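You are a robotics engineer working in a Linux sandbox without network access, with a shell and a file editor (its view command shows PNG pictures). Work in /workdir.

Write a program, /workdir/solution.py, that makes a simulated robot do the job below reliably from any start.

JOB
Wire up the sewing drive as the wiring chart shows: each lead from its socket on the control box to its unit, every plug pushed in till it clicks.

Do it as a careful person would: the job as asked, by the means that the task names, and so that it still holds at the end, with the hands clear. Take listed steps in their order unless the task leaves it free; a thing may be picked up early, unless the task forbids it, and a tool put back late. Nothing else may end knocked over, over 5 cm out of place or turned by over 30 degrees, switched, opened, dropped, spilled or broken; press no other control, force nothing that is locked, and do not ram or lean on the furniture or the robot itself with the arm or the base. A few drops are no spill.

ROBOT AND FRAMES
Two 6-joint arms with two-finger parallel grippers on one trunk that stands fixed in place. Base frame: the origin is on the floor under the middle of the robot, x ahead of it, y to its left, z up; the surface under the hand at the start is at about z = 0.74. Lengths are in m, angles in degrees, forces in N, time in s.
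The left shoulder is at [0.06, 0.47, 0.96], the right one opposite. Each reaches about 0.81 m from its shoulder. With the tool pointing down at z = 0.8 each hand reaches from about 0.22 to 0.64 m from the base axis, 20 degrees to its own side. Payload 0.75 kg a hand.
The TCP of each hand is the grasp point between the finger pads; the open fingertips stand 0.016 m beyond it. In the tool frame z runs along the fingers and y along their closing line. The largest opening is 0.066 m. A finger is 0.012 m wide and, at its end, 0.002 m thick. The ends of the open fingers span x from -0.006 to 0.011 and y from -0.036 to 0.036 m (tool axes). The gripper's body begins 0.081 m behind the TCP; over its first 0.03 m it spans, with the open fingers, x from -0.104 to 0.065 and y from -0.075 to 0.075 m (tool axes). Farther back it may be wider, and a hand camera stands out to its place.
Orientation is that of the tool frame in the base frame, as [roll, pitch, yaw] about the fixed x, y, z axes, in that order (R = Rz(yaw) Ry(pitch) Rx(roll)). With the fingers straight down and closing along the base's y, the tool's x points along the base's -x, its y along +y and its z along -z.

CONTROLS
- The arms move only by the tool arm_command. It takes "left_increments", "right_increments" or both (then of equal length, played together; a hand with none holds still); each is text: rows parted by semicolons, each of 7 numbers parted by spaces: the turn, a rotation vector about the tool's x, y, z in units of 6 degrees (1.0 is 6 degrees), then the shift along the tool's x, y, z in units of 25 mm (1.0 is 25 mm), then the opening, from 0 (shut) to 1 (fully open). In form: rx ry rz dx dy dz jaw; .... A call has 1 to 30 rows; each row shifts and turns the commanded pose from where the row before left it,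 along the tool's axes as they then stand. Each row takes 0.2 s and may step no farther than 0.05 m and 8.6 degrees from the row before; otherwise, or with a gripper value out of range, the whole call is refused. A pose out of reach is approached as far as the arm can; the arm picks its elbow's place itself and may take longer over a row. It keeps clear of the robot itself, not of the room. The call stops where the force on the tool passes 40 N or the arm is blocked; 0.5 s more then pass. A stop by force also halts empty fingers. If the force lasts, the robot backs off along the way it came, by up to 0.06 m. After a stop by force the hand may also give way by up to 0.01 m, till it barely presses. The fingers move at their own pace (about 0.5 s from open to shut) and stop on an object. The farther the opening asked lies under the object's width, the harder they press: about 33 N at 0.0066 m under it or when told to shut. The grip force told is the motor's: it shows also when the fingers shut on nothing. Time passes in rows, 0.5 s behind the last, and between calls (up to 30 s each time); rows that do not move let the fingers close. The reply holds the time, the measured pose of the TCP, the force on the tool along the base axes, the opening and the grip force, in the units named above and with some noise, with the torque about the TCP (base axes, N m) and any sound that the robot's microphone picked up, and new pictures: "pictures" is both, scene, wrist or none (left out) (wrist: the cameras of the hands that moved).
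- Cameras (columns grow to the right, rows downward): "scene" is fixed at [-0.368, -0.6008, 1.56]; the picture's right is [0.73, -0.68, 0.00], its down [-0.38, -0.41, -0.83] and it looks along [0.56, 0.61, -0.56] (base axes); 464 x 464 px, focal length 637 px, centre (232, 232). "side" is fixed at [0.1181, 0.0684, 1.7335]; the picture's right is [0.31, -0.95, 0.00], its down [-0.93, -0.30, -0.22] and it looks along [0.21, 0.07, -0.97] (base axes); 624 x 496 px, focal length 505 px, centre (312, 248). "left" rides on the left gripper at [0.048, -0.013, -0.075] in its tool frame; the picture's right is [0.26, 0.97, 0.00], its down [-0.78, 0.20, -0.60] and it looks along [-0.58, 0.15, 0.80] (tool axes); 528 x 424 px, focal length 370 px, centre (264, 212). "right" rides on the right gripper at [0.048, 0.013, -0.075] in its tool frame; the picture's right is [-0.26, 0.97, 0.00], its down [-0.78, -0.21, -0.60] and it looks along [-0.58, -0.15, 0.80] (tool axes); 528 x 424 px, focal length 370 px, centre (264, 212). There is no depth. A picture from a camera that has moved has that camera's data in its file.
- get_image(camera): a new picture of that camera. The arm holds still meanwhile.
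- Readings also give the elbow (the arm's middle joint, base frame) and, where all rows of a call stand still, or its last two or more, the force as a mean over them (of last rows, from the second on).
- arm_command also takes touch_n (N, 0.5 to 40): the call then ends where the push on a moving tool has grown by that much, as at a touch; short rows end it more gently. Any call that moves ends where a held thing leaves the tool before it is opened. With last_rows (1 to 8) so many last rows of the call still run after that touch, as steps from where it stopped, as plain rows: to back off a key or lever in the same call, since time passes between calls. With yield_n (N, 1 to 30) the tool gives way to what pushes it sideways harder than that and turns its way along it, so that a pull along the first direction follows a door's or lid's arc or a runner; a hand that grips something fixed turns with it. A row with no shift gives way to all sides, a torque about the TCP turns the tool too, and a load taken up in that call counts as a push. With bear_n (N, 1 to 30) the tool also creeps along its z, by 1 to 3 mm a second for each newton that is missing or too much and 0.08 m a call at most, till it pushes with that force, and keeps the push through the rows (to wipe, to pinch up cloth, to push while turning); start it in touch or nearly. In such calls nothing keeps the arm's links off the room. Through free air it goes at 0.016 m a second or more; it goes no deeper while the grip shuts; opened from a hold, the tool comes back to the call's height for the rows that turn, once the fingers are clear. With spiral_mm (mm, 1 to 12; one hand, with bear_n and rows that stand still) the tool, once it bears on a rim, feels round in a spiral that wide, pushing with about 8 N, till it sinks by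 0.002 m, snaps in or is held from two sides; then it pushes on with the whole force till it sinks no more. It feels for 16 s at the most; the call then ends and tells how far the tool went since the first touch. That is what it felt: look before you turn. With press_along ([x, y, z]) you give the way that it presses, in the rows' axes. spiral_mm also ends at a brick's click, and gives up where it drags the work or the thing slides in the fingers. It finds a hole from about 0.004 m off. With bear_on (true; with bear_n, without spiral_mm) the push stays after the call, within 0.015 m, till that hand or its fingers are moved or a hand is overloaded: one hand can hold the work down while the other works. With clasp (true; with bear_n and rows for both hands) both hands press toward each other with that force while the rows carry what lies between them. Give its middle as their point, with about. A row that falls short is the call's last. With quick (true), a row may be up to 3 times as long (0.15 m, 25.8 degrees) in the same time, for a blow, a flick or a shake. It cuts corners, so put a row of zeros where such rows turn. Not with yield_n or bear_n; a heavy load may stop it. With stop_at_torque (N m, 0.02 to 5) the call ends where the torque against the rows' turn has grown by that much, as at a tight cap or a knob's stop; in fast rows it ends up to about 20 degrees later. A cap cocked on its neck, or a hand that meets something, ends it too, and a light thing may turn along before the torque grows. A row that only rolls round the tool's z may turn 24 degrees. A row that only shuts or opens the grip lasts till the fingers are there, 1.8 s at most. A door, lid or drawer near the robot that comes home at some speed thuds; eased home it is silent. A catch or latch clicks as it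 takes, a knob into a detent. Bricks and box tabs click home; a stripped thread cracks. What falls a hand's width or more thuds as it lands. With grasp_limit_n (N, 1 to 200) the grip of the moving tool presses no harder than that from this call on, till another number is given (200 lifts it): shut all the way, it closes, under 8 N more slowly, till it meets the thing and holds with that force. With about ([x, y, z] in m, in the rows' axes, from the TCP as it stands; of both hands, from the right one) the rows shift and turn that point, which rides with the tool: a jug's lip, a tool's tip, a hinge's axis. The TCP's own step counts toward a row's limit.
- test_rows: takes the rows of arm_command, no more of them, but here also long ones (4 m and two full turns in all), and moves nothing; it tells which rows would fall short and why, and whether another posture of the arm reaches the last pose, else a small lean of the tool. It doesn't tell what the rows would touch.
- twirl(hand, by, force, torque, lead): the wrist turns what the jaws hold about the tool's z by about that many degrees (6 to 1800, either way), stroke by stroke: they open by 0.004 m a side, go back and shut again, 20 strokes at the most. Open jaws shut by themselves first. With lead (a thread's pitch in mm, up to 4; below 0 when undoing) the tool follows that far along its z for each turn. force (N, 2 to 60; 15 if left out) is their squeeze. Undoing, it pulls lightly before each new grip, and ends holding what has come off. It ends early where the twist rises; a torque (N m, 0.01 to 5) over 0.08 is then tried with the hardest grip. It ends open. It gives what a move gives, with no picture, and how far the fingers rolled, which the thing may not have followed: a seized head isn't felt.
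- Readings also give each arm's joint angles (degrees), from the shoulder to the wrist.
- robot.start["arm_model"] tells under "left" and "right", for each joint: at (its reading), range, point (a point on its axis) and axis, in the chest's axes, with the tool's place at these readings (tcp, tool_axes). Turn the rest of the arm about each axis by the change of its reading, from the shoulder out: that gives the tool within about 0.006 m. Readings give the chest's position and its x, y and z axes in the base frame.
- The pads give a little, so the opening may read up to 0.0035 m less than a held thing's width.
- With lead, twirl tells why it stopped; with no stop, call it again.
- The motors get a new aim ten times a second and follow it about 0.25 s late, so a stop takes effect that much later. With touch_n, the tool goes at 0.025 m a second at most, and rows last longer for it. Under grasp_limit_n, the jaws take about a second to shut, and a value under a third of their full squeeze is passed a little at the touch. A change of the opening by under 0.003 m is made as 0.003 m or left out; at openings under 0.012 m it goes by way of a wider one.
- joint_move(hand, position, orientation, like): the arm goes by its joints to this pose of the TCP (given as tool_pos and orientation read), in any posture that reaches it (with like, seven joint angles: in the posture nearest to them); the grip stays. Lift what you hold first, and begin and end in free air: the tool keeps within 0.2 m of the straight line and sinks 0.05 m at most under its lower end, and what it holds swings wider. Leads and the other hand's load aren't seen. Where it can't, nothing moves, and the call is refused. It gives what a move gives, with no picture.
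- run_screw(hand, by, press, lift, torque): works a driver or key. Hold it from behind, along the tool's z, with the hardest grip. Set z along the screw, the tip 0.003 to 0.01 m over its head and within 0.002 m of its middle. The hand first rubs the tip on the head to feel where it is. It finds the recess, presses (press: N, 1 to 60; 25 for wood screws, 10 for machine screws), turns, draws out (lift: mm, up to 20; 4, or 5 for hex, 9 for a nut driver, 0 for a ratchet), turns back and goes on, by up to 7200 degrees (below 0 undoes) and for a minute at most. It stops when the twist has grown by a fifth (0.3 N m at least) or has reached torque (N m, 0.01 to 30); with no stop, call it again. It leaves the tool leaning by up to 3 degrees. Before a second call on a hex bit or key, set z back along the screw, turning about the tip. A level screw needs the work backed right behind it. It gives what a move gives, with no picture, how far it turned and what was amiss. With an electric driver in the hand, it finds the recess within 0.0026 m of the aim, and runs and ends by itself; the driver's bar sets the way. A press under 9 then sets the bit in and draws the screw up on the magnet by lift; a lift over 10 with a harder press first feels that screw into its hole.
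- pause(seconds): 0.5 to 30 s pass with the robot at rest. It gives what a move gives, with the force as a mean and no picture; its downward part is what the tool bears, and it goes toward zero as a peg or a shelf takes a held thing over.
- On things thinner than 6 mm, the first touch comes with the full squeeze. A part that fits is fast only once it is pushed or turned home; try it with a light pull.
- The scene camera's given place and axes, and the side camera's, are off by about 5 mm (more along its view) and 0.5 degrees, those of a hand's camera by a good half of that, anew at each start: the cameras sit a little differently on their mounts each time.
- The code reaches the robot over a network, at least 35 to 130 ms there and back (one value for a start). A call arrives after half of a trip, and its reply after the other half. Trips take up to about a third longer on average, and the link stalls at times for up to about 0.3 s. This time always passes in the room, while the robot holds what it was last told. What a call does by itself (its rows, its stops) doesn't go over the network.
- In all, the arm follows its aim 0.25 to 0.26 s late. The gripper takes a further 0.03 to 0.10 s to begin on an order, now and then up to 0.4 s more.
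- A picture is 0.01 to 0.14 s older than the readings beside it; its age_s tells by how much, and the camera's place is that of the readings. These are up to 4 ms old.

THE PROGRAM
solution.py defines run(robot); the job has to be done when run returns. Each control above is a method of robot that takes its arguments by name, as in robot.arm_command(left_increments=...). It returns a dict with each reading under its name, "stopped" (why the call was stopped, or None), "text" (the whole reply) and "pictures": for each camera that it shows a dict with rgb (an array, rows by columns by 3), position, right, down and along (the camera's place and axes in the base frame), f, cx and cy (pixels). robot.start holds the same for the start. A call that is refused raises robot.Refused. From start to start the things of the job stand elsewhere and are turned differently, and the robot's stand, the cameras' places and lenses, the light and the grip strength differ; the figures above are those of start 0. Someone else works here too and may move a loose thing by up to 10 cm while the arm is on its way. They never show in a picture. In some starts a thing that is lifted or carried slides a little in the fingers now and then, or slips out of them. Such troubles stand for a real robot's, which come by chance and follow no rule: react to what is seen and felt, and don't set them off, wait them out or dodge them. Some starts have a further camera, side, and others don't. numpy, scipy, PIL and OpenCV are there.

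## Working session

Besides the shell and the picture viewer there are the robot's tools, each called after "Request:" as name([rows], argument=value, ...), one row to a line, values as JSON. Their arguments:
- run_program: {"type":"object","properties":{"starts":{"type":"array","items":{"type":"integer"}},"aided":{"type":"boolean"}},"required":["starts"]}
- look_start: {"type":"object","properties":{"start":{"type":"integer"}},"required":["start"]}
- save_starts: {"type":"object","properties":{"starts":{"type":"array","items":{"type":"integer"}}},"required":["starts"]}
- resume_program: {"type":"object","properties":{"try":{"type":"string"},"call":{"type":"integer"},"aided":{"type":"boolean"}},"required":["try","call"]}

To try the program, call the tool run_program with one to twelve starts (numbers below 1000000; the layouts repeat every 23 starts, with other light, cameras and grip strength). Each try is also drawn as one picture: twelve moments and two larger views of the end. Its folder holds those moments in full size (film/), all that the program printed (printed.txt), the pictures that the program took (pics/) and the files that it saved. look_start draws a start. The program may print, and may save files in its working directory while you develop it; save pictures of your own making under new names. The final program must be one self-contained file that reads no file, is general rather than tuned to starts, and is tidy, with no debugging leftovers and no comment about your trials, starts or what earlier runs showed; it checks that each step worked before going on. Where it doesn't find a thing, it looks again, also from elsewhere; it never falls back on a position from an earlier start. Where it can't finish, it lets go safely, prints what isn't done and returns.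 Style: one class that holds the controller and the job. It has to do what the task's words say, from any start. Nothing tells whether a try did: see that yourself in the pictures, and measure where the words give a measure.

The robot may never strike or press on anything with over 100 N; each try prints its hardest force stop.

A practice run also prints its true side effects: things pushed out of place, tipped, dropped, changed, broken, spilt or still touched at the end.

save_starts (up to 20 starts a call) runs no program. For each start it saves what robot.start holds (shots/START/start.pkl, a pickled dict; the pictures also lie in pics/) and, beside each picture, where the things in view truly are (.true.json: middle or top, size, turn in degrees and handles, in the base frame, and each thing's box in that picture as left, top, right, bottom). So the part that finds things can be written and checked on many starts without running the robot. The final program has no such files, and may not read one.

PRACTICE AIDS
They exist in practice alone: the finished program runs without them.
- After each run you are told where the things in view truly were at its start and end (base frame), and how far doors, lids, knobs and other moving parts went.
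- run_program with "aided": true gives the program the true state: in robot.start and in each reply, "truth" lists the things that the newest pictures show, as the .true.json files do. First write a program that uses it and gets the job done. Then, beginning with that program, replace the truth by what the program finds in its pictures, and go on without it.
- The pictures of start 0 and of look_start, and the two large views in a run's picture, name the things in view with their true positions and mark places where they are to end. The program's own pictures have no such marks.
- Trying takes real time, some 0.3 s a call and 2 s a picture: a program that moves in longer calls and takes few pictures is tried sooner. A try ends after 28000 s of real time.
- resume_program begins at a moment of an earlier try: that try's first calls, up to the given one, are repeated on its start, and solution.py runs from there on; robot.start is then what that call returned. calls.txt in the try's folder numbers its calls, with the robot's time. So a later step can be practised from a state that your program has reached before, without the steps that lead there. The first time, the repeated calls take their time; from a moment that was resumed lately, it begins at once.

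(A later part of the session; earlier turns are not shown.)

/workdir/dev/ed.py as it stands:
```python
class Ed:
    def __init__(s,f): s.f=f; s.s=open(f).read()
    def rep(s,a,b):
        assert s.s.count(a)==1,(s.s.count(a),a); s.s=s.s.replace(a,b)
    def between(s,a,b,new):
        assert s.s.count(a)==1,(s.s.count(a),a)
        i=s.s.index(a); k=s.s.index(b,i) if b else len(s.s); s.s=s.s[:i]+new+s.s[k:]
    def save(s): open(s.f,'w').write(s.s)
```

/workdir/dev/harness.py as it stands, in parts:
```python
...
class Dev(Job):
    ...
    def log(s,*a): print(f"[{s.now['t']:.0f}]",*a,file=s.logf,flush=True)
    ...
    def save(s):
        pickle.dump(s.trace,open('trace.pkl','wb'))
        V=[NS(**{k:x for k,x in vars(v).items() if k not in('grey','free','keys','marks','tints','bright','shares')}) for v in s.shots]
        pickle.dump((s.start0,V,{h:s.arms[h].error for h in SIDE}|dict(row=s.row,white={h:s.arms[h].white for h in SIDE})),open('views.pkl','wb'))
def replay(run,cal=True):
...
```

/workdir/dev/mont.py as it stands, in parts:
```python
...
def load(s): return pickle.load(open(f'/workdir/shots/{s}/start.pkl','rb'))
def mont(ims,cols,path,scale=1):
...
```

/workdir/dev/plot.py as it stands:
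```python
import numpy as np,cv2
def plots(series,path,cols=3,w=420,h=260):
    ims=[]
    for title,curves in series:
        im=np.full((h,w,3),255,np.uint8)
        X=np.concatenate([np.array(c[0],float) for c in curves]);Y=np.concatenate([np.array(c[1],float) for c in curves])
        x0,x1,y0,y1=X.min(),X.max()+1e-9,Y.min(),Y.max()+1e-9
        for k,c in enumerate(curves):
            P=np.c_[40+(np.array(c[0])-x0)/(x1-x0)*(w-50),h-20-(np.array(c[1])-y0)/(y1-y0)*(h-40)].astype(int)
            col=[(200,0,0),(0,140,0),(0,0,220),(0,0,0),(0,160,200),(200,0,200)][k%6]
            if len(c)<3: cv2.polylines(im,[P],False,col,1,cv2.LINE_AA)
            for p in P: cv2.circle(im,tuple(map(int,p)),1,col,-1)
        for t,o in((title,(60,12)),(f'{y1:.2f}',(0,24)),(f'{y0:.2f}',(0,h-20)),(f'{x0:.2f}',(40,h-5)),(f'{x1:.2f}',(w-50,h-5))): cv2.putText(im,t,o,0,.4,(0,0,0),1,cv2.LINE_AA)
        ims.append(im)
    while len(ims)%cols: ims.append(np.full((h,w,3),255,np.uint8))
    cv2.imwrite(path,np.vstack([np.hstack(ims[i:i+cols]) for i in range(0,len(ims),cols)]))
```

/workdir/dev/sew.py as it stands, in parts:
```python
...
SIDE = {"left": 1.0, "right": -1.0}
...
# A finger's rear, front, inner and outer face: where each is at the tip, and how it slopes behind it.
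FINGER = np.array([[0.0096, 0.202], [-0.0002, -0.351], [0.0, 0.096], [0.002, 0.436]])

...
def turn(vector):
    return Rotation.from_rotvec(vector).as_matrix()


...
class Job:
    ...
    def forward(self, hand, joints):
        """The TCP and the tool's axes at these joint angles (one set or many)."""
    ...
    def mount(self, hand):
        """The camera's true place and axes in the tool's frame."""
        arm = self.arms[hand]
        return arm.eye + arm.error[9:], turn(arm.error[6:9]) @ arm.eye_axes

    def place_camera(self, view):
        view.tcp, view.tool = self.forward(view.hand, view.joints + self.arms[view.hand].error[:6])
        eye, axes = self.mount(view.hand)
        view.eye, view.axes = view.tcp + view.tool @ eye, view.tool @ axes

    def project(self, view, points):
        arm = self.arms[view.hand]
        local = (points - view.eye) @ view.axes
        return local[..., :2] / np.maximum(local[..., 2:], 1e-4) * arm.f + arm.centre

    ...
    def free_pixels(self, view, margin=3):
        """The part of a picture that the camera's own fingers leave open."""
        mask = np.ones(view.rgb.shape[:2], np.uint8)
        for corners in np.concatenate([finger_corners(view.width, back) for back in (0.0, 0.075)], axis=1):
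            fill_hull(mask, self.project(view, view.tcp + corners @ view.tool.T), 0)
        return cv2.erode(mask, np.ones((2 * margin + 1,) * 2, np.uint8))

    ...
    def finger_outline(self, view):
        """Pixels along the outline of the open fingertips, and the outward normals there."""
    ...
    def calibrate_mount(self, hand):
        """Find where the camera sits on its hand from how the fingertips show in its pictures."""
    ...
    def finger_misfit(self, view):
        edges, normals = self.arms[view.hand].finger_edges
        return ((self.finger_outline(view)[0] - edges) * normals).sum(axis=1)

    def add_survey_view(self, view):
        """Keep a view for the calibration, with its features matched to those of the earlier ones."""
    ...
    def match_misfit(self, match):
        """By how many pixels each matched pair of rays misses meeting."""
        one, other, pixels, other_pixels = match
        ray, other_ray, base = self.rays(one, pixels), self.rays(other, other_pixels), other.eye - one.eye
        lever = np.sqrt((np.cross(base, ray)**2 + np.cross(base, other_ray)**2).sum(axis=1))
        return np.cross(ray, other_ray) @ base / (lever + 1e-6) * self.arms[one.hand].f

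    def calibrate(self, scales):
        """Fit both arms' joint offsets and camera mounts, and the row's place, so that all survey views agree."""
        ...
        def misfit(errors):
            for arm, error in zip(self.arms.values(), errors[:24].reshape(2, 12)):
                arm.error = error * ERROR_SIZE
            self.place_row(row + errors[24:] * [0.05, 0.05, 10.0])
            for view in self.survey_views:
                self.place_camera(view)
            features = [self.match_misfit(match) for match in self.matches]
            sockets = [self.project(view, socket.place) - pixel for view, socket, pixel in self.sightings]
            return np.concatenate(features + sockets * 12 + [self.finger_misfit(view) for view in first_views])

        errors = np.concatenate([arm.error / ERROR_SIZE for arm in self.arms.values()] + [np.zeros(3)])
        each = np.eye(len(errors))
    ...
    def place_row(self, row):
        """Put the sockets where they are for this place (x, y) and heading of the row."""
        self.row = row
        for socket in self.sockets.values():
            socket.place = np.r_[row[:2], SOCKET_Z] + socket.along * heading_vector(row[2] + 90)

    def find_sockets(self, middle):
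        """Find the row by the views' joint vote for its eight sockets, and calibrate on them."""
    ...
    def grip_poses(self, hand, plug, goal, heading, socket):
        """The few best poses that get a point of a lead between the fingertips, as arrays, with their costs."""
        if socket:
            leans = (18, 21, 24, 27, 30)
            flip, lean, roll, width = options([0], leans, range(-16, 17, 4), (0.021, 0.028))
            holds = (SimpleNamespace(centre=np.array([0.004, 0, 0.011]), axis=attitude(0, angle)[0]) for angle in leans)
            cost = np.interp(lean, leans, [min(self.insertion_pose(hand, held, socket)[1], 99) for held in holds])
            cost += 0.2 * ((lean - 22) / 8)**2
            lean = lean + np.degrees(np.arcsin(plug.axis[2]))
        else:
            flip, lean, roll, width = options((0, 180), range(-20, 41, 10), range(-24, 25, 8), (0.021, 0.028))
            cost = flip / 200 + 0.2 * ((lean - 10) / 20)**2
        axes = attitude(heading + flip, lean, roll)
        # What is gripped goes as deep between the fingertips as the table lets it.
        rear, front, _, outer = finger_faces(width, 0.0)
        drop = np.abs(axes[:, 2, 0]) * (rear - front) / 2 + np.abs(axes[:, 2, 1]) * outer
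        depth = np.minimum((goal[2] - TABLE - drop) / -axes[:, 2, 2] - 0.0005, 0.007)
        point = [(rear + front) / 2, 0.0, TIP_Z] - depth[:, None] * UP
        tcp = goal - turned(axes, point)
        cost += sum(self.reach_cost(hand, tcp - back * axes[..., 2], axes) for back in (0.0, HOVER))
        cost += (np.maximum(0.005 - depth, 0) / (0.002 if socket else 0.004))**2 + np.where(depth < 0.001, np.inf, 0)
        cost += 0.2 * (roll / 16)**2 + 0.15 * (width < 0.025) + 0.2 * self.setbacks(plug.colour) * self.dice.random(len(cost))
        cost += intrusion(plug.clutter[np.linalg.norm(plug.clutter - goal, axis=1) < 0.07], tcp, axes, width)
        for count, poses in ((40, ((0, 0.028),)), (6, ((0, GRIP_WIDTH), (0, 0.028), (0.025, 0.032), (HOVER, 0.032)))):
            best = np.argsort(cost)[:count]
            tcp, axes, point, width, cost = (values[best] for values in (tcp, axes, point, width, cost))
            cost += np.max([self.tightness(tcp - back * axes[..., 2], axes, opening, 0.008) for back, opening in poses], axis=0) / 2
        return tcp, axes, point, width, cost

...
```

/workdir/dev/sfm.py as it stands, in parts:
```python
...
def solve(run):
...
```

View /workdir/v/a.png

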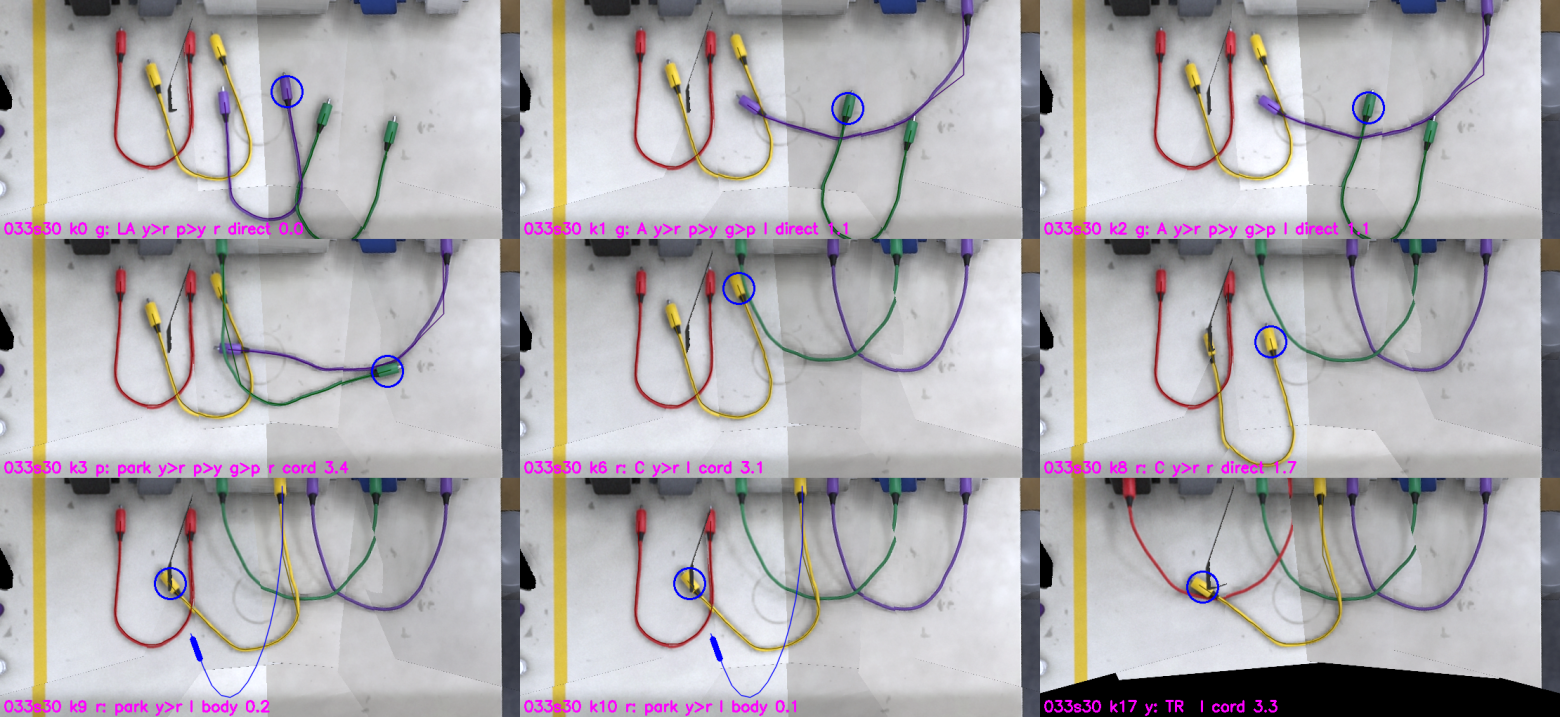

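```bash
cd /workdir/dev; grep -h -E "^\[[0-9]+\] (left|right) " ../runs/03[023]_start*/log.txt | sed 's/.*\] \[\(.*\)\] \[.*/\1/' | paste - - | cat -n | head -30; ls -d ../runs/03[023]_start* | xargs -n1 basename | paste -s; head -4 ../runs/033_start30/log.txt
cat > fo.py <<'E'
# fo.py run ... : finger outline fits
from harness import *; from mont import *
ims=[]
for a in sys.argv[1:]:
    name=a.replace('s','_start'); j,V=replay(name)
    for h in SIDE:
        vs=[v for v in V[1:21] if v.hand==h]; m=np.mean([v.rgb for v in vs],axis=0).astype(np.uint8)
        im=cv2.resize(np.clip(m*1.5,0,255).astype(np.uint8),None,fx=2,fy=2,interpolation=cv2.INTER_CUBIC); px,n=j.finger_outline(vs[0])
        for p in px: cv2.circle(im,tuple((p*2).astype(int).tolist()),2,(255,0,0),-1)
        cv2.putText(im,a+h,(5,200),0,1,(255,0,255),2); ims.append(im[150:])
mont(ims,2,'/workdir/v/a.png',.75)
E
python3 fo.py 033s30
```

```text
     1	2.6638 2.009  2.8767	-3.3756 -1.5285  2.442 
     2	-3.2101  0.9596 -0.7459	 2.4082  1.6543 -6.8765
     3	 1.4494 -0.4462  4.054 	-1.0814  0.7996  5.3885
     4	0.24   0.6053 1.2238	-2.5081 -1.2339  2.8364
     5	-0.8971  1.5859  0.7542	-2.4184  3.0783  6.2996
     6	-3.3385  0.8264  0.1932	-1.6463  0.6735 -2.553 
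     7	-1.836  -2.8352  4.1167	 2.3591  2.485  -3.429 
     8	 1.1943 -0.581   1.2196	 3.1643  0.6065 -0.4128
     9	 5.0018 -5.2754 -6.5239	-5.2562 -1.3334 -0.9086
    10	-1.0905  2.057  -0.103 	-1.8082 -0.7883 -0.837 
    11	-0.6068  3.196   1.6132	-0.7929 -1.4068  2.3483
    12	-2.2796  1.0592  2.1524	 3.6333 -0.4534 -3.8562
    13	-0.401   5.6366 -0.261 	 0.1979  1.1502 -2.8415
    14	-0.9937  0.35   -0.4552	 3.0038  1.9986 -3.3258
    15	 1.9831  2.6374 -1.4141	 2.3586  3.3265 -1.7372
    16	-2.1109  3.8247  5.2313	 4.7365 -0.7099 -3.6717
    17	-1.2489  1.0781  5.7956	-0.2788  0.2022 -0.3354
    18	-3.8349  3.1248  9.6626	-0.5225 -0.1933  1.4408
    19	 0.8303  0.1255 -0.0252	 1.9062 -3.2889  0.3136
    20	4.3954 0.6302 1.9335	1.6264 5.0394 2.4925
    21	 0.3694  0.3213 -3.0433	-2.3278 -1.018  -2.4158
    22	 1.1097 -2.1228 -1.5502	-4.697  -1.4837  2.7532
    23	 0.5863 -0.0108 -2.2952	-0.0827 -3.192   3.3344
030_start11	030_start2	030_start3	030_start9	032_start0	032_start12	032_start13	032_start14	032_start15	032_start16	032_start17	032_start18	033_start19	033_start20	033_start22	033_start24	033_start27	033_start28	033_start29	033_start30	033_start31	033_start41	033_start44
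[73] drive True [0.5512 0.0063 0.8262] 61 pics 21
[73] left [-0.25 -0.4   0.3   1.56  0.01  0.24 -0.09 -0.52  0.02] [4.3954 0.6302 1.9335] [0.41 1.53 0.65 0.2  0.64 0.94]
[73] right [ 0.09 -0.45 -0.01  1.39 -1.37 -0.38  0.24  0.16  0.37] [1.6264 5.0394 2.4925] [0.49 1.57 0.62 0.68 0.48 0.3 ]
[73] checkpoint s1 call 57 rss 247 cpu 22 21:41:11
```

View /workdir/v/a.png

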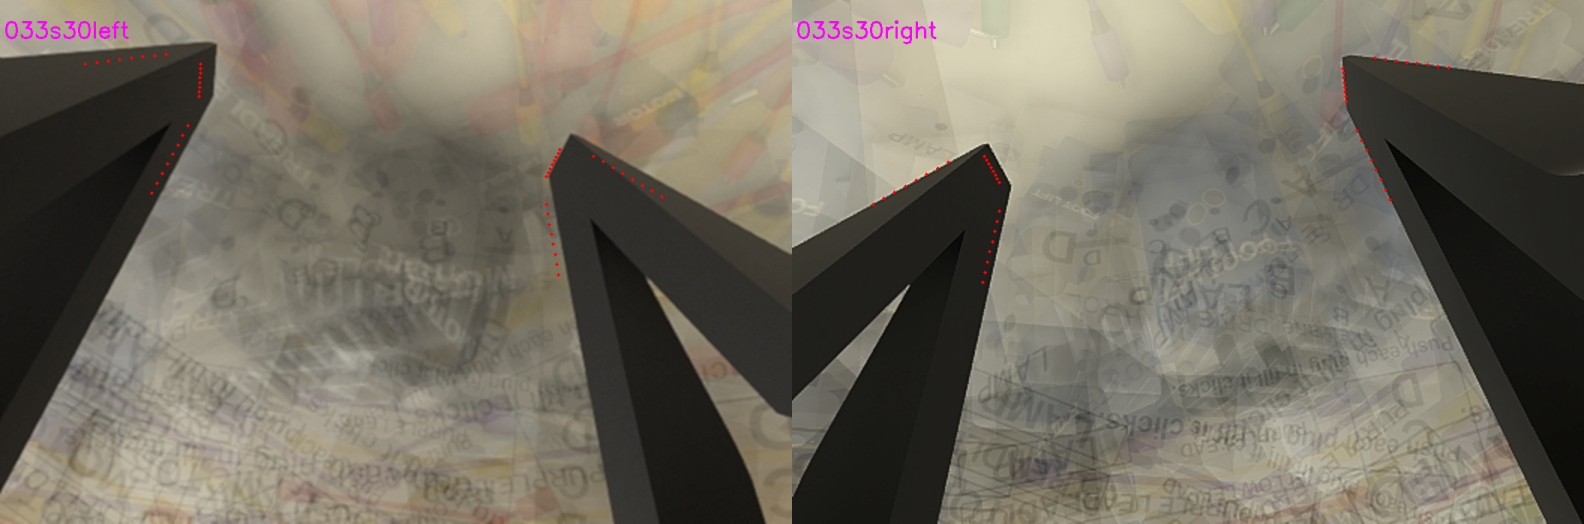

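```bash
cd /workdir/dev; cat > cm.py <<'E'
# cm.py runs : finger misfit after calibrate_mount and with the final calibration of the run
from harness import *; import glob,os
for d in sorted(sum([glob.glob(f'/workdir/runs/{a}*') for a in sys.argv[1:]],[])):
    name=os.path.basename(d); st,V,err=pickle.load(open(d+'/views.pkl','rb')); 
    n=int([l for l in open(d+'/log.txt') if ' drive ' in l][0].split()[-1]); V=V[:n]
    pickle.dump((st,V,err),open(f'/workdir/dev/cal/{name}.pkl','wb'))
    j=Dev(NS(start=st)); j.survey_views=V[n-20:]; o=name
    for h in SIDE:
        j.calibrate_mount(h); v=next(v for v in j.survey_views if v.hand==h); m=j.finger_misfit(v); e=j.arms[h].error[9:]*1e3
        j.arms[h].error=err[h]; j.place_camera(v); m2=j.finger_misfit(v)
        o+=f' | {h[0]} {e.round(1)} {np.abs(m).reshape(6,8).mean(axis=1).round(1)} -> {(err[h][9:]*1e3).round(1)} {np.abs(m2).mean():.1f}'
    print(o,flush=True)
E
mkdir -p cal; python3 cm.py 030 032 033
```

```text
030_start11 | l [3.1 2.  1.2] [0.5 0.2 0.4 1.  0.1 0.2] -> [2.7 2.  2.9] 1.2 | r [-2.2 -0.8  1.2] [0.7 0.1 0.1 0.3 0.2 0.2] -> [-3.4 -1.5  2.4] 3.6
030_start2 | l [-3.4  0.4 -1.5] [0.6 0.1 0.1 0.2 0.2 0.4] -> [-3.2  1.  -0.7] 1.2 | r [ 4.4  1.7 -6.5] [0.6 0.1 0.1 0.3 0.2 0.2] -> [ 2.4  1.7 -6.9] 2.7
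030_start3 | l [-0.2 -0.   4.1] [0.2 0.1 0.1 0.1 0.2 0.2] -> [ 1.4 -0.4  4.1] 3.6 | r [-0.2  0.8  2.9] [0.9 0.1 0.3 0.4 0.2 0.4] -> [-1.1  0.8  5.4] 2.4
030_start9 | l [2.9 0.6 1.2] [0.1 0.2 0.1 0.1 0.2 0.2] -> [0.2 0.6 1.2] 5.1 | r [-0.8 -1.5  3.1] [0.1 0.2 0.3 0.2 0.1 0.1] -> [-2.5 -1.2  2.8] 3.5
032_start0 | l [1.4 3.6 0.4] [0.2 0.3 0.2 0.3 0.4 0.2] -> [-0.9  1.6  0.8] 6.0 | r [-1.   3.1  6.1] [0.2 0.2 0.3 0.5 0.1 0.1] -> [-2.4  3.1  6.3] 3.2
032_start12 | l [-2.8  0.9  0.1] [0.2 0.1 0.1 0.2 0.2 0.3] -> [-3.3  0.8  0.2] 1.4 | r [-1.   1.6 -2.8] [0.4 0.1 0.2 0.3 0.3 0.2] -> [-1.6  0.7 -2.6] 2.8
032_start13 | l [-0.5 -1.2  3.8] [0.3 0.2 0.3 0.8 0.1 0.1] -> [-1.8 -2.8  4.1] 5.3 | r [ 3.7  2.8 -4.3] [0.2 0.2 0.3 0.3 0.1 0.1] -> [ 2.4  2.5 -3.4] 3.6
032_start14 | l [ 3.7 -0.4  1.6] [0.5 0.2 0.4 1.2 0.1 0.2] -> [ 1.2 -0.6  1.2] 5.3 | r [ 5.   0.9 -1.8] [0.6 0.1 0.1 0.3 0.2 0.2] -> [ 3.2  0.6 -0.4] 3.1
032_start15 | l [ 5.  -5.8 -6.8] [0.4 0.3 0.5 1.2 0.1 0.3] -> [ 5.  -5.3 -6.5] 0.4 | r [-3.3  0.  -2.2] [0.7 0.1 0.1 0.3 0.3 0.3] -> [-5.3 -1.3 -0.9] 4.5
032_start16 | l [-0.2  1.5  1.1] [0.1 0.1 0.1 0.1 0.1 0.2] -> [-1.1  2.1 -0.1] 3.2 | r [-0.8 -0.2 -1.6] [0.2 0.2 0.2 0.1 0.1 0.1] -> [-1.8 -0.8 -0.8] 3.8
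032_start17 | l [1.2 3.2 1.9] [0.1 0.1 0.1 0.3 0.2 0.2] -> [-0.6  3.2  1.6] 4.5 | r [ 0.8 -1.6  1.9] [0.3 0.1 0.2 0.2 0.1 0.1] -> [-0.8 -1.4  2.3] 3.3
032_start18 | l [-1.9  0.7  2.3] [0.8 0.3 0.6 1.7 0.3 0.5] -> [-2.3  1.1  2.2] 1.0 | r [ 4.8 -0.2 -3.8] [0.2 0.1 0.2 0.2 0.2 0.1] -> [ 3.6 -0.5 -3.9] 1.9
033_start19 | l [2.  6.1 0.6] [0.6 0.3 0.6 1.3 0.1 0.3] -> [-0.4  5.6 -0.3] 5.2 | r [ 2.7  1.2 -1.3] [0.2 0.2 0.2 0.  0.1 0.1] -> [ 0.2  1.2 -2.8] 5.7
033_start20 | l [0.8 0.4 0.5] [0.3 0.2 0.3 0.6 0.1 0.1] -> [-1.   0.4 -0.5] 5.0 | r [ 4.1  1.6 -4. ] [0.2 0.1 0.2 0.2 0.1 0.1] -> [ 3.   2.  -3.3] 2.9
033_start22 | l [ 1.9  1.7 -0.4] [0.5 0.3 0.4 0.9 0.1 0.2] -> [ 2.   2.6 -1.4] 2.0 | r [ 1.9  2.8 -2.1] [0.2 0.1 0.2 0.2 0.1 0.1] -> [ 2.4  3.3 -1.7] 0.2
033_start24 | l [-0.1  3.7  6. ] [0.3 0.1 0.1 0.2 0.2 0.4] -> [-2.1  3.8  5.2] 4.3 | r [ 5.  -0.6 -4.6] [0.4 0.1 0.1 0.2 0.1 0.2] -> [ 4.7 -0.7 -3.7] 1.3
033_start27 | l [0.5 0.5 5.4] [0.7 0.1 0.3 0.5 0.2 0.5] -> [-1.2  1.1  5.8] 5.2 | r [ 1.7  0.  -0.8] [0.2 0.1 0.2 0.2 0.1 0.2] -> [-0.3  0.2 -0.3] 3.3
033_start28 | l [-1.6  4.1  9.2] [0.6 0.2 0.2 0.3 0.2 0.6] -> [-3.8  3.1  9.7] 5.7 | r [0.8 0.  1.2] [0.3 0.1 0.2 0.1 0.2 0.2] -> [-0.5 -0.2  1.4] 2.9
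033_start29 | l [2.3 0.3 0.7] [0.6 0.3 0.4 1.2 0.1 0.4] -> [ 0.8  0.1 -0. ] 4.2 | r [ 3.6 -2.3  2.3] [1.4 0.3 0.6 0.9 0.3 0.6] -> [ 1.9 -3.3  0.3] 4.5
033_start30 | l [ 2.8 -0.9 -1.4] [0.7 0.2 0.4 1.  0.1 0.4] -> [4.4 0.6 1.9] 6.0 | r [ 3.   3.9 -0.2] [0.1 0.2 0.2 0.3 0.1 0.1] -> [1.6 5.  2.5] 1.9
033_start31 | l [ 1.  -0.7 -1.9] [0.8 0.3 0.5 1.6 0.2 0.6] -> [ 0.4  0.3 -3. ] 2.3 | r [-2.5 -1.8 -1.9] [0.8 0.4 0.8 1.3 0.2 0.5] -> [-2.3 -1.  -2.4] 1.3
033_start41 | l [ 3.2 -2.1 -0.5] [0.1 0.1 0.1 0.2 0.1 0.1] -> [ 1.1 -2.1 -1.6] 5.2 | r [-2.4 -1.8  2.4] [0.1 0.3 0.3 0.2 0.1 0.1] -> [-4.7 -1.5  2.8] 4.5
033_start44 | l [ 1.9  0.1 -1.7] [0.1 0.1 0.1 0.2 0.2 0.2] -> [ 0.6 -0.  -2.3] 3.1 | r [ 1.8 -3.6  2.9] [0.6 0.2 0.7 1.  0.2 0.4] -> [-0.1 -3.2  3.3] 3.7
```

```bash
cd /workdir/dev; nproc; python3 - <<'E'
from ed import Ed
e=Ed('sew.py')
e.rep('''            return np.concatenate(features + sockets * 12 + [self.finger_misfit(view) for view in first_views])

        errors''','''            return np.concatenate(features + sockets * 12)

        errors''')
e.save()
import shutil; shutil.copy('sew_v7.py','sew.py')
E
cat > cal2.py <<'E'
# offline recalibration; free=1: no finger term at all
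from harness import *; import glob,os
def load(name):
    st,V,err=pickle.load(open(f'/workdir/dev/cal/{name}.pkl','rb')); j=Dev(NS(start=st))
    for v in V[-20:]:
        j.place_camera(v); v.grey=v.rgb.mean(axis=2,dtype=np.float32); v.free=j.free_pixels(v); j.add_survey_view(v)
    for h in SIDE: j.calibrate_mount(h)
    return j,err
if __name__=='__main__':
    for f in sorted(glob.glob('cal/*.pkl'))[int(sys.argv[1])::int(sys.argv[2])]:
        name=os.path.basename(f)[:-4]; j,err=load(name); e0={h:j.arms[h].error[9:].copy() for h in SIDE}
        j.calibrate((15.,5.,2.,.8)); ok=j.find_sockets(np.r_[err['row'][:2],.785]+[.005,.005,0])
        m=np.abs(np.concatenate([j.match_misfit(x) for x in j.matches])); s=np.array([j.project(v,k.place)-p for v,k,p in j.sightings])
        o=f'{name} {ok} row {(j.row*[1e3,1e3,1]).round(1)} inl {(m<.5).sum()}/{len(m)} sock {len(s)} {np.median(np.linalg.norm(s,axis=1)):.2f}'
        for h in SIDE:
            v=next(v for v in j.survey_views if v.hand==h); o+=f' | {((j.arms[h].error[9:]-e0[h])*1e3).round(1)} {np.abs(j.finger_misfit(v)).mean():.1f}'
        print(o,flush=True)
E
time (python3 cal2.py 0 2 > /tmp/c0.txt & python3 cal2.py 1 2 > /tmp/c1.txt; wait); sort /tmp/c0.txt /tmp/c1.txt | tee /tmp/base.txt
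```

```text
2
030_start11 True row [492.7 -95.1   0.4] inl 2108/5123 sock 52 0.38 | [-0.4 -0.   1.6] 1.2 | [-1.2 -0.7  1.2] 3.6
030_start2 True row [500.7 -46.2   0.5] inl 2393/4794 sock 58 0.35 | [0.2 0.5 0.8] 1.2 | [-2.  -0.1 -0.4] 2.7
030_start3 True row [443.6   4.2   0.5] inl 2484/6131 sock 59 0.75 | [ 1.6 -0.4 -0. ] 3.6 | [-0.8 -0.   2.5] 2.4
030_start9 True row [499.6  45.3  -0.6] inl 2682/4473 sock 62 0.15 | [-2.6 -0.   0. ] 5.1 | [-1.7  0.2 -0.3] 3.5
032_start0 True row [500.4 104.3   0.6] inl 2728/4681 sock 59 0.34 | [-2.2 -2.   0.3] 6.0 | [-1.5 -0.   0.2] 3.2
032_start12 True row [498.3  53.9   0.5] inl 3864/7301 sock 63 0.24 | [-0.5 -0.   0.1] 1.4 | [-0.7 -0.9  0.3] 2.8
032_start13 True row [ 494.6 -100.1   -0.1] inl 2584/4494 sock 61 0.31 | [-1.4 -1.6  0.3] 5.3 | [-1.4 -0.3  0.9] 3.6
032_start14 True row [496.7  49.4  -0.2] inl 2379/4781 sock 59 0.28 | [-2.5 -0.2 -0.3] 5.3 | [-1.8 -0.3  1.4] 3.1
032_start15 True row [499.5 -50.8   0.1] inl 2192/4866 sock 56 0.39 | [0.  0.5 0.3] 0.4 | [-2.  -1.4  1.3] 4.5
032_start16 True row [496.5  50.4   0.1] inl 3944/7489 sock 57 0.19 | [-0.9  0.6 -1.2] 3.2 | [-1.  -0.6  0.8] 3.8
032_start17 True row [446.8  46.3  -0.7] inl 3017/6178 sock 59 0.24 | [-1.8 -0.  -0.2] 4.4 | [-1.5  0.2  0.5] 3.3
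032_start18 True row [502.8 102.6   0.1] inl 3761/6805 sock 60 0.18 | [-0.4  0.3 -0.1] 1.0 | [-1.2 -0.2 -0.1] 1.9
033_start19 True row [ 496.9 -100.1    0.2] inl 2426/5209 sock 57 0.28 | [-2.4 -0.4 -0.9] 5.2 | [-2.5 -0.  -1.5] 5.7
033_start20 True row [550.8  93.3  -0.9] inl 3354/5925 sock 63 0.29 | [-1.8 -0.  -1. ] 5.0 | [-1.1  0.4  0.6] 2.9
033_start22 True row [547.1 109.5   0.8] inl 2228/5389 sock 61 0.55 | [ 0.1  1.  -1.1] 2.0 | [0.4 0.5 0.3] 0.2
033_start24 True row [498.8  -7.   -0.9] inl 2477/4395 sock 60 0.25 | [-2.   0.1 -0.7] 4.3 | [-0.2 -0.   1. ] 1.2
033_start27 True row [546.5 105.9   0.7] inl 2750/5515 sock 59 0.29 | [-1.7  0.5  0.4] 5.2 | [-1.9  0.2  0.5] 3.3
033_start28 True row [493.4  -1.3  -0.3] inl 2300/4272 sock 57 0.36 | [-2.2 -1.   0.5] 5.7 | [-1.4 -0.2  0.2] 2.9
033_start29 True row [493.9 -51.5   0.2] inl 2881/5379 sock 59 0.35 | [-1.5 -0.2 -0.8] 4.2 | [-1.7 -1.  -2. ] 4.5
033_start30 True row [551.3   6.3   0.8] inl 2181/5676 sock 61 0.72 | [1.6 1.5 3.4] 6.1 | [-1.3  1.1  2.7] 1.8
033_start31 True row [498.6  94.4  -0.6] inl 2858/4681 sock 56 0.19 | [-0.6  1.  -1.2] 2.3 | [ 0.1  0.8 -0.5] 1.3
033_start41 True row [504.4 102.9   0.2] inl 4237/7589 sock 60 0.24 | [-2.1 -0.  -1. ] 5.2 | [-2.3  0.3  0.3] 4.5
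033_start44 True row [496.9  99.1  -0.4] inl 2862/6226 sock 57 0.45 | [-1.4 -0.1 -0.6] 3.1 | [-1.9  0.4  0.4] 3.7
real	3m28.829s
user	6m39.417s
sys	0m3.903s
```

```bash
cd /workdir/dev; python3 - <<'E'
from ed import Ed
e=Ed('sew.py')
e.rep("return np.concatenate(features + sockets * 12 + [self.finger_misfit(view) for view in first_views])","return np.concatenate(features + 12 * sockets + 20 * [self.finger_misfit(view) for view in first_views])")
e.rep("FINGER = np.array([[0.0096, 0.202], [-0.0002, -0.351]","FINGER = np.array([[0.0082, 0.202], [-0.0016, -0.351]")
e.rep("centre=np.array([0.004, 0, 0.011])","centre=np.array([0.0026, 0, 0.011])")
e.save()
E
time (python3 cal2.py 0 2 > /tmp/c0.txt & python3 cal2.py 1 2 > /tmp/c1.txt; wait); sort /tmp/c0.txt /tmp/c1.txt | tee /tmp/firm.txt; cat sfm.py | head -50; cat fitm.py | head -40
```

```text
030_start11 True row [494.1 -94.6   0.4] inl 2049/5036 sock 52 0.50 | [-0.3 -0.2 -0.1] 0.1 | [ 0.1 -0.1  0. ] 0.1
030_start2 True row [499.6 -47.6   0.3] inl 2274/4819 sock 59 0.48 | [0.3 0.1 0.1] 0.2 | [-0.4 -0.3 -0.3] 0.1
030_start3 True row [447.4   2.    0.3] inl 2316/6090 sock 58 0.68 | [-0.1  0.6 -0.3] 0.1 | [-0.3 -0.  -0.2] 0.1
030_start9 True row [499.4  45.7  -0.5] inl 2524/4426 sock 62 0.29 | [ 0.1 -0.   0.1] 0.1 | [-0.2 -0.1 -0.1] 0.2
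032_start0 True row [499.2 105.3   0.7] inl 2449/4548 sock 59 0.44 | [-0.2 -0.2 -0.1] 0.2 | [ 0.  -0.2 -0. ] 0.2
032_start12 True row [498.6  54.1   0.5] inl 3723/7174 sock 63 0.33 | [ 0. -0.  0.] 0.1 | [ 0.3 -0.2  0.1] 0.1
032_start13 True row [ 495.2 -100.    -0.2] inl 2336/4465 sock 61 0.39 | [ 0.1 -0.3  0.1] 0.2 | [0.1 0.6 0.3] 0.1
032_start14 True row [497.4  49.9  -0.1] inl 2261/4767 sock 59 0.43 | [-0.3  0.2 -0.2] 0.1 | [-0.6  0.  -0.3] 0.1
032_start15 True row [500.5 -51.    0.1] inl 2024/4859 sock 57 0.55 | [-0.1  0.5 -0.2] 0.1 | [-0.3 -0.4 -0.3] 0.1
032_start16 True row [497.1  50.5   0.1] inl 3533/7352 sock 57 0.32 | [0.3 0.1 0.1] 0.1 | [0.3 0.4 0.3] 0.1
032_start17 True row [447.   46.7  -0.7] inl 2945/6127 sock 60 0.31 | [0.3 0.2 0.1] 0.1 | [-0.1 -0.  -0.1] 0.1
032_start18 True row [503.4 102.1   0.1] inl 3533/6782 sock 60 0.32 | [-0.6 -0.4 -0.3] 0.1 | [-0.4 -0.2 -0.3] 0.1
033_start19 True row [496.9 -99.5   0.2] inl 2192/5159 sock 57 0.48 | [ 0.  -0.4  0.1] 0.2 | [0.1 0.7 0.3] 0.1
033_start20 True row [551.2  93.   -0.8] inl 3081/5841 sock 63 0.40 | [ 0.4 -0.7  0.4] 0.2 | [ 0.2 -0.6 -0.1] 0.1
033_start22 True row [547.7 110.5   0.9] inl 1986/5258 sock 61 0.74 | [ 0.4 -0.3  0.2] 0.1 | [0.2 0.3 0.2] 0.1
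033_start24 True row [499.   -6.5  -0.7] inl 2328/4328 sock 61 0.37 | [-0.2 -0.2 -0. ] 0.1 | [ 0. -0.  0.] 0.1
033_start27 True row [546.5 105.3   0.7] inl 2599/5409 sock 59 0.34 | [0.5 0.1 0.3] 0.1 | [-0.3 -0.1 -0.2] 0.1
033_start28 True row [494.   -1.3  -0.3] inl 2103/4212 sock 57 0.47 | [-0.1  0.4 -0.1] 0.2 | [-0.  -0.2 -0. ] 0.1
033_start29 True row [493.9 -51.2   0.2] inl 2640/5312 sock 59 0.47 | [ 0.4 -0.   0.2] 0.1 | [ 0.1 -0.1  0. ] 0.1
033_start30 True row [552.2   5.    0.8] inl 1523/5614 sock 60 1.37 | [-0.2 -0.9  0.1] 0.1 | [-0.6 -0.2 -0.4] 0.2
033_start31 True row [500.3  95.   -0.5] inl 2455/4549 sock 56 0.43 | [-0.5 -0.9 -0.1] 0.1 | [-0.2 -0.  -0. ] 0.2
033_start41 True row [503.7 102.9   0.3] inl 3948/7486 sock 60 0.41 | [0.5 0.6 0. ] 0.1 | [-0.2  0.1 -0. ] 0.2
033_start44 True row [496.8  98.4  -0.4] inl 2788/6178 sock 57 0.52 | [ 0.  -0.5  0.1] 0.1 | [-0.2 -0.4 -0.2] 0.1
import pickle,sys,numpy as np,cv2,json
from scipy.spatial.transform import Rotation as Rot
from scipy.optimize import least_squares
import scipy.sparse as sp
from base import *
np.set_printoptions(suppress=True,linewidth=200,precision=2)
def camR(c): return Rot.from_matrix(np.array([c['right'],c['down'],c['along']]).T).as_matrix()
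def fingermask(ims):
    g=np.array([cv2.GaussianBlur(i.max(2),(0,0),1.5) for i in ims]); m=np.percentile(g,85,axis=0)<75
    return cv2.dilate(m.astype(np.uint8),np.ones((13,13),np.uint8))
def solve(run):
    L=[l for l in pickle.load(open(f'../runs/{run}/log.pkl','rb')) if l[1] in('left','right')]
    C=[l[2]['pictures'][l[1]] for l in L]
    M={h:fingermask([c['rgb'] for c,l in zip(C,L) if l[1]==h]) for h in('left','right')}
    sift=cv2.SIFT_create(3000,contrastThreshold=.015)
    F=[]
    for c,l in zip(C,L):
        g=cv2.cvtColor(c['rgb'],cv2.COLOR_RGB2GRAY)
        k,d=sift.detectAndCompute(g,(1-M[l[1]])*255)
        d=np.sqrt(d/d.sum(1,keepdims=True))
        F.append((np.array([p.pt for p in k])+.25,d.astype(np.float32)))
    f=C[0]['f'];Km=np.array([[f,0,264],[0,f,212],[0,0,1]])
    Rs=np.array([camR(c) for c in C]);Ps=np.array([c['position'] for c in C])
    par={}
    def find(a):
        while par.setdefault(a,a)!=a: a=par[a]
        return a
    bf=cv2.BFMatcher()
    for i in range(len(C)):
        for j in range(i):
            m=[a for a,b in bf.knnMatch(F[i][1],F[j][1],k=2) if a.distance<.75*b.distance]
            if len(m)<15: continue
            a=F[i][0][[x.queryIdx for x in m]];b=F[j][0][[x.trainIdx for x in m]]
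            E,inl=cv2.findEssentialMat(a,b,Km,cv2.RANSAC,.999,.8)
            if inl is None or inl.sum()<15: continue
            for x,o in zip(m,inl.ravel()):
                if o: par[find((i,x.queryIdx))]=find((j,x.trainIdx))
    T={}
    for a in list(par): T.setdefault(find(a),[]).append(a)
    T=[t for t in T.values() if len(t)>=3 and len({a[0] for a in t})==len(t)]
    X=[];obs=[]
    for t in T:
        A=np.zeros((3,3));bb=np.zeros(3);D=[]
        for i,k in t:
            d=Rs[i]@np.r_[(F[i][0][k]-[264,212])/f,1];d/=np.linalg.norm(d);D.append(d)
            Q=np.eye(3)-np.outer(d,d);A+=Q;bb+=Q@Ps[i]
        if np.linalg.eigvalsh(A)[0]<.02: continue
        x=np.linalg.solve(A,bb)
        if not(.2<x[0]<.9 and .68<x[2]<1.1): continue
        for i,k in t: obs.append((i,len(X),*F[i][0][k]))
from sfm import *
from plot import plots
from mont import load
def prep(run):
    L,R,P,X,obs,cnt=pickle.load(open(f'sfm_{run}.pkl','rb'))
    st=load(int(run.split('start')[1])); K={h:Kin(st,h) for h in('left','right')}
    D=[];prev={}
    for l,Rc,Pc,n in zip(L,R,P,cnt):
        h=l[1];c=l[2]['pictures'][h];r=l[3]
        p=np.array(r[h+'_tool_pos']);Rt=rpy(r[h+'_orientation'])
        q=K[h].q(r,h)
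        Rm=Rt.T@camR(c);pm=Rt.T@(c['position']-p)
        dq=q-prev.get(h,q);prev[h]=q
        D.append(dict(h=h,q=q,dq=dq,Rm=Rm,pm=pm,R=Rc,P=Pc,n=n,p=p,Rt=Rt))
    return K,D
def grav(K,q):
    p,R,J=K.fk(q,True)
    g=np.array([0,0,-1.]);t=np.zeros(6)
    Rr=np.eye(3);tt=np.zeros(3);P=[];W=[]
    for i in range(6):
        P.append(Rr@K.pt[i]+tt);W.append(Rr@K.ax[i])
        Ri=Rot.from_rotvec(K.ax[i]*(q[i]-K.q0[i])).as_matrix()
        tt=Rr@(K.pt[i]-Ri@K.pt[i])+tt;Rr=Rr@Ri
    ms=[(1,(P[1]+P[2])/2,.8),(2,(P[2]+P[4])/2,.75),(5,p-.11*R[:,2]-.01*R[:,0],.8)]
    for k,c,m in ms:
        for i in range(k+1): t[i]+=np.cross(c-P[i],g*m*9.81)@W[i]
    return t
if __name__=='__main__':
  S=[]
  for run in sys.argv[1:]:
    K,D=prep(run);D=[d for d in D if d['n']>=40]
    for d in D: d['g']=grav(K[d['h']],d['q'])
    def res(x,full=False):
        G=Rot.from_rotvec(x[:3]).as_matrix();out=[];J_=[]
        for d in D:
            y=x[7:25] if d['h']=='left' else x[25:43]
            p,R,J=K[d['h']].fk(d['q']+y[:6]+y[12:18]*d['g'],True)
            Rc=R@Rot.from_rotvec(y[6:9]).as_matrix()@d['Rm'];Pc=p+R@(d['pm']+y[9:12])
            c=np.array([.5,0,.78]);Pt=G@(d['P']-c)*(1+x[6])+c+x[3:6]
            w=Rot.from_matrix(G@d['R']@Rc.T).as_rotvec()
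real	3m19.665s
user	6m23.283s
sys	0m3.576s
```

```bash
cd /workdir/dev; cat > cal3.py <<'E'
from cal2 import *
def grav(j,h,q):
    a=j.arms[h]; w,s,e=q[:3]
    up=Rotation.from_euler('ZY',[w,s+a.crook]); fo=Rotation.from_euler('ZY',[w,s+e]); tcp,A=j.forward(h,q)
    P0=a.shoulder; P2=P0+up.apply(UP*a.upper); P4=P2+fo.apply(UP*a.fore); y=up.apply([0,1,0]); y4=(fo*Rotation.from_euler('Z',q[3])).apply([0,1,0])
    P=[P0,P0,P2,P4,P4,P4]; W=[UP,y,y,fo.apply(UP),y4,A[:,2]]; t=np.zeros(6)
    for k,c,m in [(1,(P0+P2)/2,.8),(2,(P2+P4)/2,.75),(5,tcp-.11*A[:,2]-.01*A[:,0],.8)]:
        for i in range(k+1): t[i]+=np.cross(c-P[i],-UP*m*9.81)@W[i]
    return t
G=dict(none=0,grav=6,sign=6,gear=6,way=6,f=1,k1=1,base=3,links=3,tilt=2,tcp=3,c=2)
def fit(j,groups):
    n=sum(G[g] for g in groups); first=[next(v for v in j.survey_views if v.hand==h) for h in SIDE]; row=j.row.copy()
    A0={h:NS(**vars(a)) for h,a in j.arms.items()}; ex={}
    def place(v):
        x=ex[v.hand]; a=j.arms[v.hand]; q=v.joints+a.error[:6]
        q=q+x.get('grav',0)*v.g*np.radians([0,.2,.2,1,1,3])+x.get('sign',0)*np.tanh(v.g/.05)*.01+x.get('gear',0)*.02*(v.joints-[0,0,1.4,0,1,0])+x.get('way',0)*.005*v.way
        v.tcp,v.tool=j.forward(v.hand,q)
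        if 'tcp' in x: v.tcp=v.tcp+v.tool@x['tcp']*.003
        if 'tilt' in x: R=turn(np.r_[x['tilt'],0]*.01); v.tcp=a.shoulder+R@(v.tcp-a.shoulder); v.tool=R@v.tool
        eye,ax=j.mount(v.hand); v.eye,v.axes=v.tcp+v.tool@eye,v.tool@ax
    def und(h,p):
        if 'k1' not in ex[h]: return p
        a=j.arms[h]; d=(p-a.centre)/a.f; return a.centre+a.f*d*(1+.03*ex[h]['k1'][0]*(d**2).sum(-1,keepdims=True))
    def misfit(E):
        for h,e in zip(SIDE,E[:-3].reshape(2,-1)):
            a=j.arms[h]; a.error=e[:12]*ERROR_SIZE; k=12; x=ex[h]={}
            for g in groups: x[g]=e[k:k+G[g]]; k+=G[g]
            a.f=A0[h].f*(1+.02*x.get('f',[0])[0]); a.centre=A0[h].centre+3*x.get('c',0); a.shoulder=A0[h].shoulder+.003*x.get('base',0)
            l=x.get('links',np.zeros(3))*.003; a.upper,a.fore,a.hand=A0[h].upper+l[0],A0[h].fore+l[1],A0[h].hand+l[2]
        j.place_row(row+E[-3:]*[.05,.05,10])
        for v in j.survey_views: place(v)
        F=np.concatenate([j.match_misfit((a,b,und(a.hand,p),und(b.hand,q))) for a,b,p,q in j.matches]); S=np.array([j.project(v,k.place)-und(v.hand,p) for v,k,p in j.sightings])
        N=[((j.finger_outline(v)[0]-und(v.hand,j.arms[v.hand].finger_edges[0]))*j.arms[v.hand].finger_edges[1]).sum(1) for v in first]
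        misfit.parts=F,S,np.concatenate(N); return np.concatenate([F]+12*[S.ravel()]+20*N)
    E=np.concatenate([np.r_[a.error/ERROR_SIZE,np.zeros(n)] for a in j.arms.values()]+[np.zeros(3)]); I=np.eye(len(E))
    for scale in (2,1,.6,.4):
        m=misfit(E); J=np.array([misfit(E+s)-m for s in 1e-3*I])/1e-3; c=np.zeros(len(E))
        for _ in range(8):
            W=J/(scale**2+(m+c@J)**2)/4; c=-np.linalg.solve(W@J.T+I,W@m+E)
        E=E+c
    misfit(E); F,S,N=misfit.parts
    o=f"{'+'.join(groups):12s} inl {(np.abs(F)<.5).sum()} sock {np.median(np.linalg.norm(S,axis=1)):.2f} fing {np.abs(N).mean():.2f} row {(j.row*[1e3,1e3,1]).round(1)} "+' '.join(str(e[12:].round(2)) for e in E[:-3].reshape(2,-1))
    for h in SIDE: j.arms[h]=A0[h]
    j.place_row(row); return o
def prep(name):
    j,err=load(name); j.calibrate((15.,5.,2.,.8)); j.find_sockets(np.r_[err['row'][:2],.785]+[.005,.005,0]); last={}
    for v in j.survey_views: v.g=grav(j,v.hand,v.joints); v.way=np.sign(v.joints-last.get(v.hand,v.joints)); last[v.hand]=v.joints
    return j
if __name__=='__main__':
    for name in sys.argv[1].split(','):
        j=prep(name); print(name)
        for g in sys.argv[2:]: print(' ',fit(j,g.split('+')),flush=True)
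E
time (python3 cal3.py 033_start30 none grav sign gear way f k1 c base links tilt tcp > /tmp/c0.txt & python3 cal3.py 030_start3 none grav sign gear way f k1 c base links tilt tcp > /tmp/c1.txt; wait); cat /tmp/c0.txt /tmp/c1.txt
```

```text
033_start30
  none         inl 1520 sock 1.36 fing 0.14 row [552.2   4.9   0.8] [] []
  grav         inl 2277 sock 0.66 fing 0.13 row [551.2   4.9   0.8] [ 0.   -0.64  0.9   3.67  0.64 -2.11] [ 0.   -0.44  0.84  1.44  0.07 -2.09]
  sign         inl 1971 sock 1.23 fing 0.14 row [551.1   5.    0.8] [ 0.   -0.07  0.23  0.55 -0.51 -0.91] [ 0.   -0.03 -0.13  0.44  0.03 -0.75]
  gear         inl 1991 sock 0.79 fing 0.14 row [553.7   6.2   0.7] [ 0.09 -0.25 -0.19 -1.14 -0.3  -0.51] [-0.34 -0.46 -0.09 -0.75 -0.08 -0.38]
  way          inl 2749 sock 0.34 fing 0.14 row [554.4   2.3   0.5] [-0.19 -0.25 -0.38 -0.3  -0.56 -0.72] [-0.07 -0.   -0.26 -0.24 -0.37 -0.27]
  f            inl 1579 sock 1.08 fing 0.14 row [551.9   5.    0.8] [-0.19] [0.24]
  k1           inl 1598 sock 1.23 fing 0.12 row [551.9   4.7   0.7] [-0.48] [-0.94]
  c            inl 1548 sock 1.31 fing 0.12 row [552.2   4.8   0.8] [-0.41  0.4 ] [0.84 0.41]
  base         inl 1911 sock 0.79 fing 0.14 row [553.1   4.9   0.8] [-0.04  0.14 -2.56] [ 0.04 -0.15 -2.6 ]
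  links        inl 1758 sock 0.86 fing 0.14 row [551.6   1.1   0.5] [0.69 0.25 0.68] [-0.51 -0.42  0.77]
  tilt         inl 1897 sock 0.88 fing 0.14 row [550.2   5.1   0.6] [0.53 1.55] [0.27 1.82]
  tcp          inl 2202 sock 0.74 fing 0.14 row [551.2   6.1   0.8] [0.87 0.6  0.79] [0.18 0.19 0.93]
030_start3
  none         inl 2310 sock 0.69 fing 0.12 row [447.3   2.    0.3] [] []
  grav         inl 2818 sock 0.75 fing 0.13 row [443.8   3.8   0.6] [ 0.   -0.39 -0.69  2.05 -0.61 -2.38] [ 0.   -0.42  0.33  1.37  0.32 -0.12]
  sign         inl 2497 sock 0.54 fing 0.12 row [448.2   1.5   0.4] [ 0.    0.43 -0.63 -1.73 -0.2  -0.25] [ 0.    0.04 -0.19  0.25  0.08 -0.01]
  gear         inl 2887 sock 0.51 fing 0.12 row [448.4  -0.4   0.6] [-0.63 -0.19  0.47 -0.58  0.26 -0.47] [ 0.08 -0.38 -0.35 -0.34 -0.3  -0.08]
  way          inl 2906 sock 0.35 fing 0.13 row [450.7   1.7   0.3] [-0.31 -0.09  0.01 -0.17 -0.19 -1.  ] [-0.03 -0.09 -0.24 -0.14 -0.38 -0.24]
  f            inl 2287 sock 0.85 fing 0.12 row [446.3   2.9   0.3] [-0.21] [0.12]
  k1           inl 2363 sock 0.81 fing 0.11 row [446.    2.1   0.3] [-0.15] [-0.81]
  c            inl 2381 sock 0.70 fing 0.11 row [446.4   3.    0.6] [1.43 1.58] [0.94 0.12]
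  base         inl 2677 sock 0.53 fing 0.12 row [447.1   2.4   0.5] [ 0.07 -0.49 -1.62] [-0.08  0.47 -0.72]
  links        inl 2743 sock 0.70 fing 0.13 row [449.1   1.2   0.3] [1.48 1.22 1.18] [-0.25  0.5   0.18]
  tilt         inl 2671 sock 0.67 fing 0.12 row [443.9   2.7   0.4] [-0.65  0.21] [-0.32  1.99]
  tcp          inl 2453 sock 0.70 fing 0.13 row [443.7   4.1   0.5] [ 0.81 -0.3   0.01] [ 0.03 -0.01  0.83]
real	0m55.309s
user	1m46.772s
sys	0m0.331s
```

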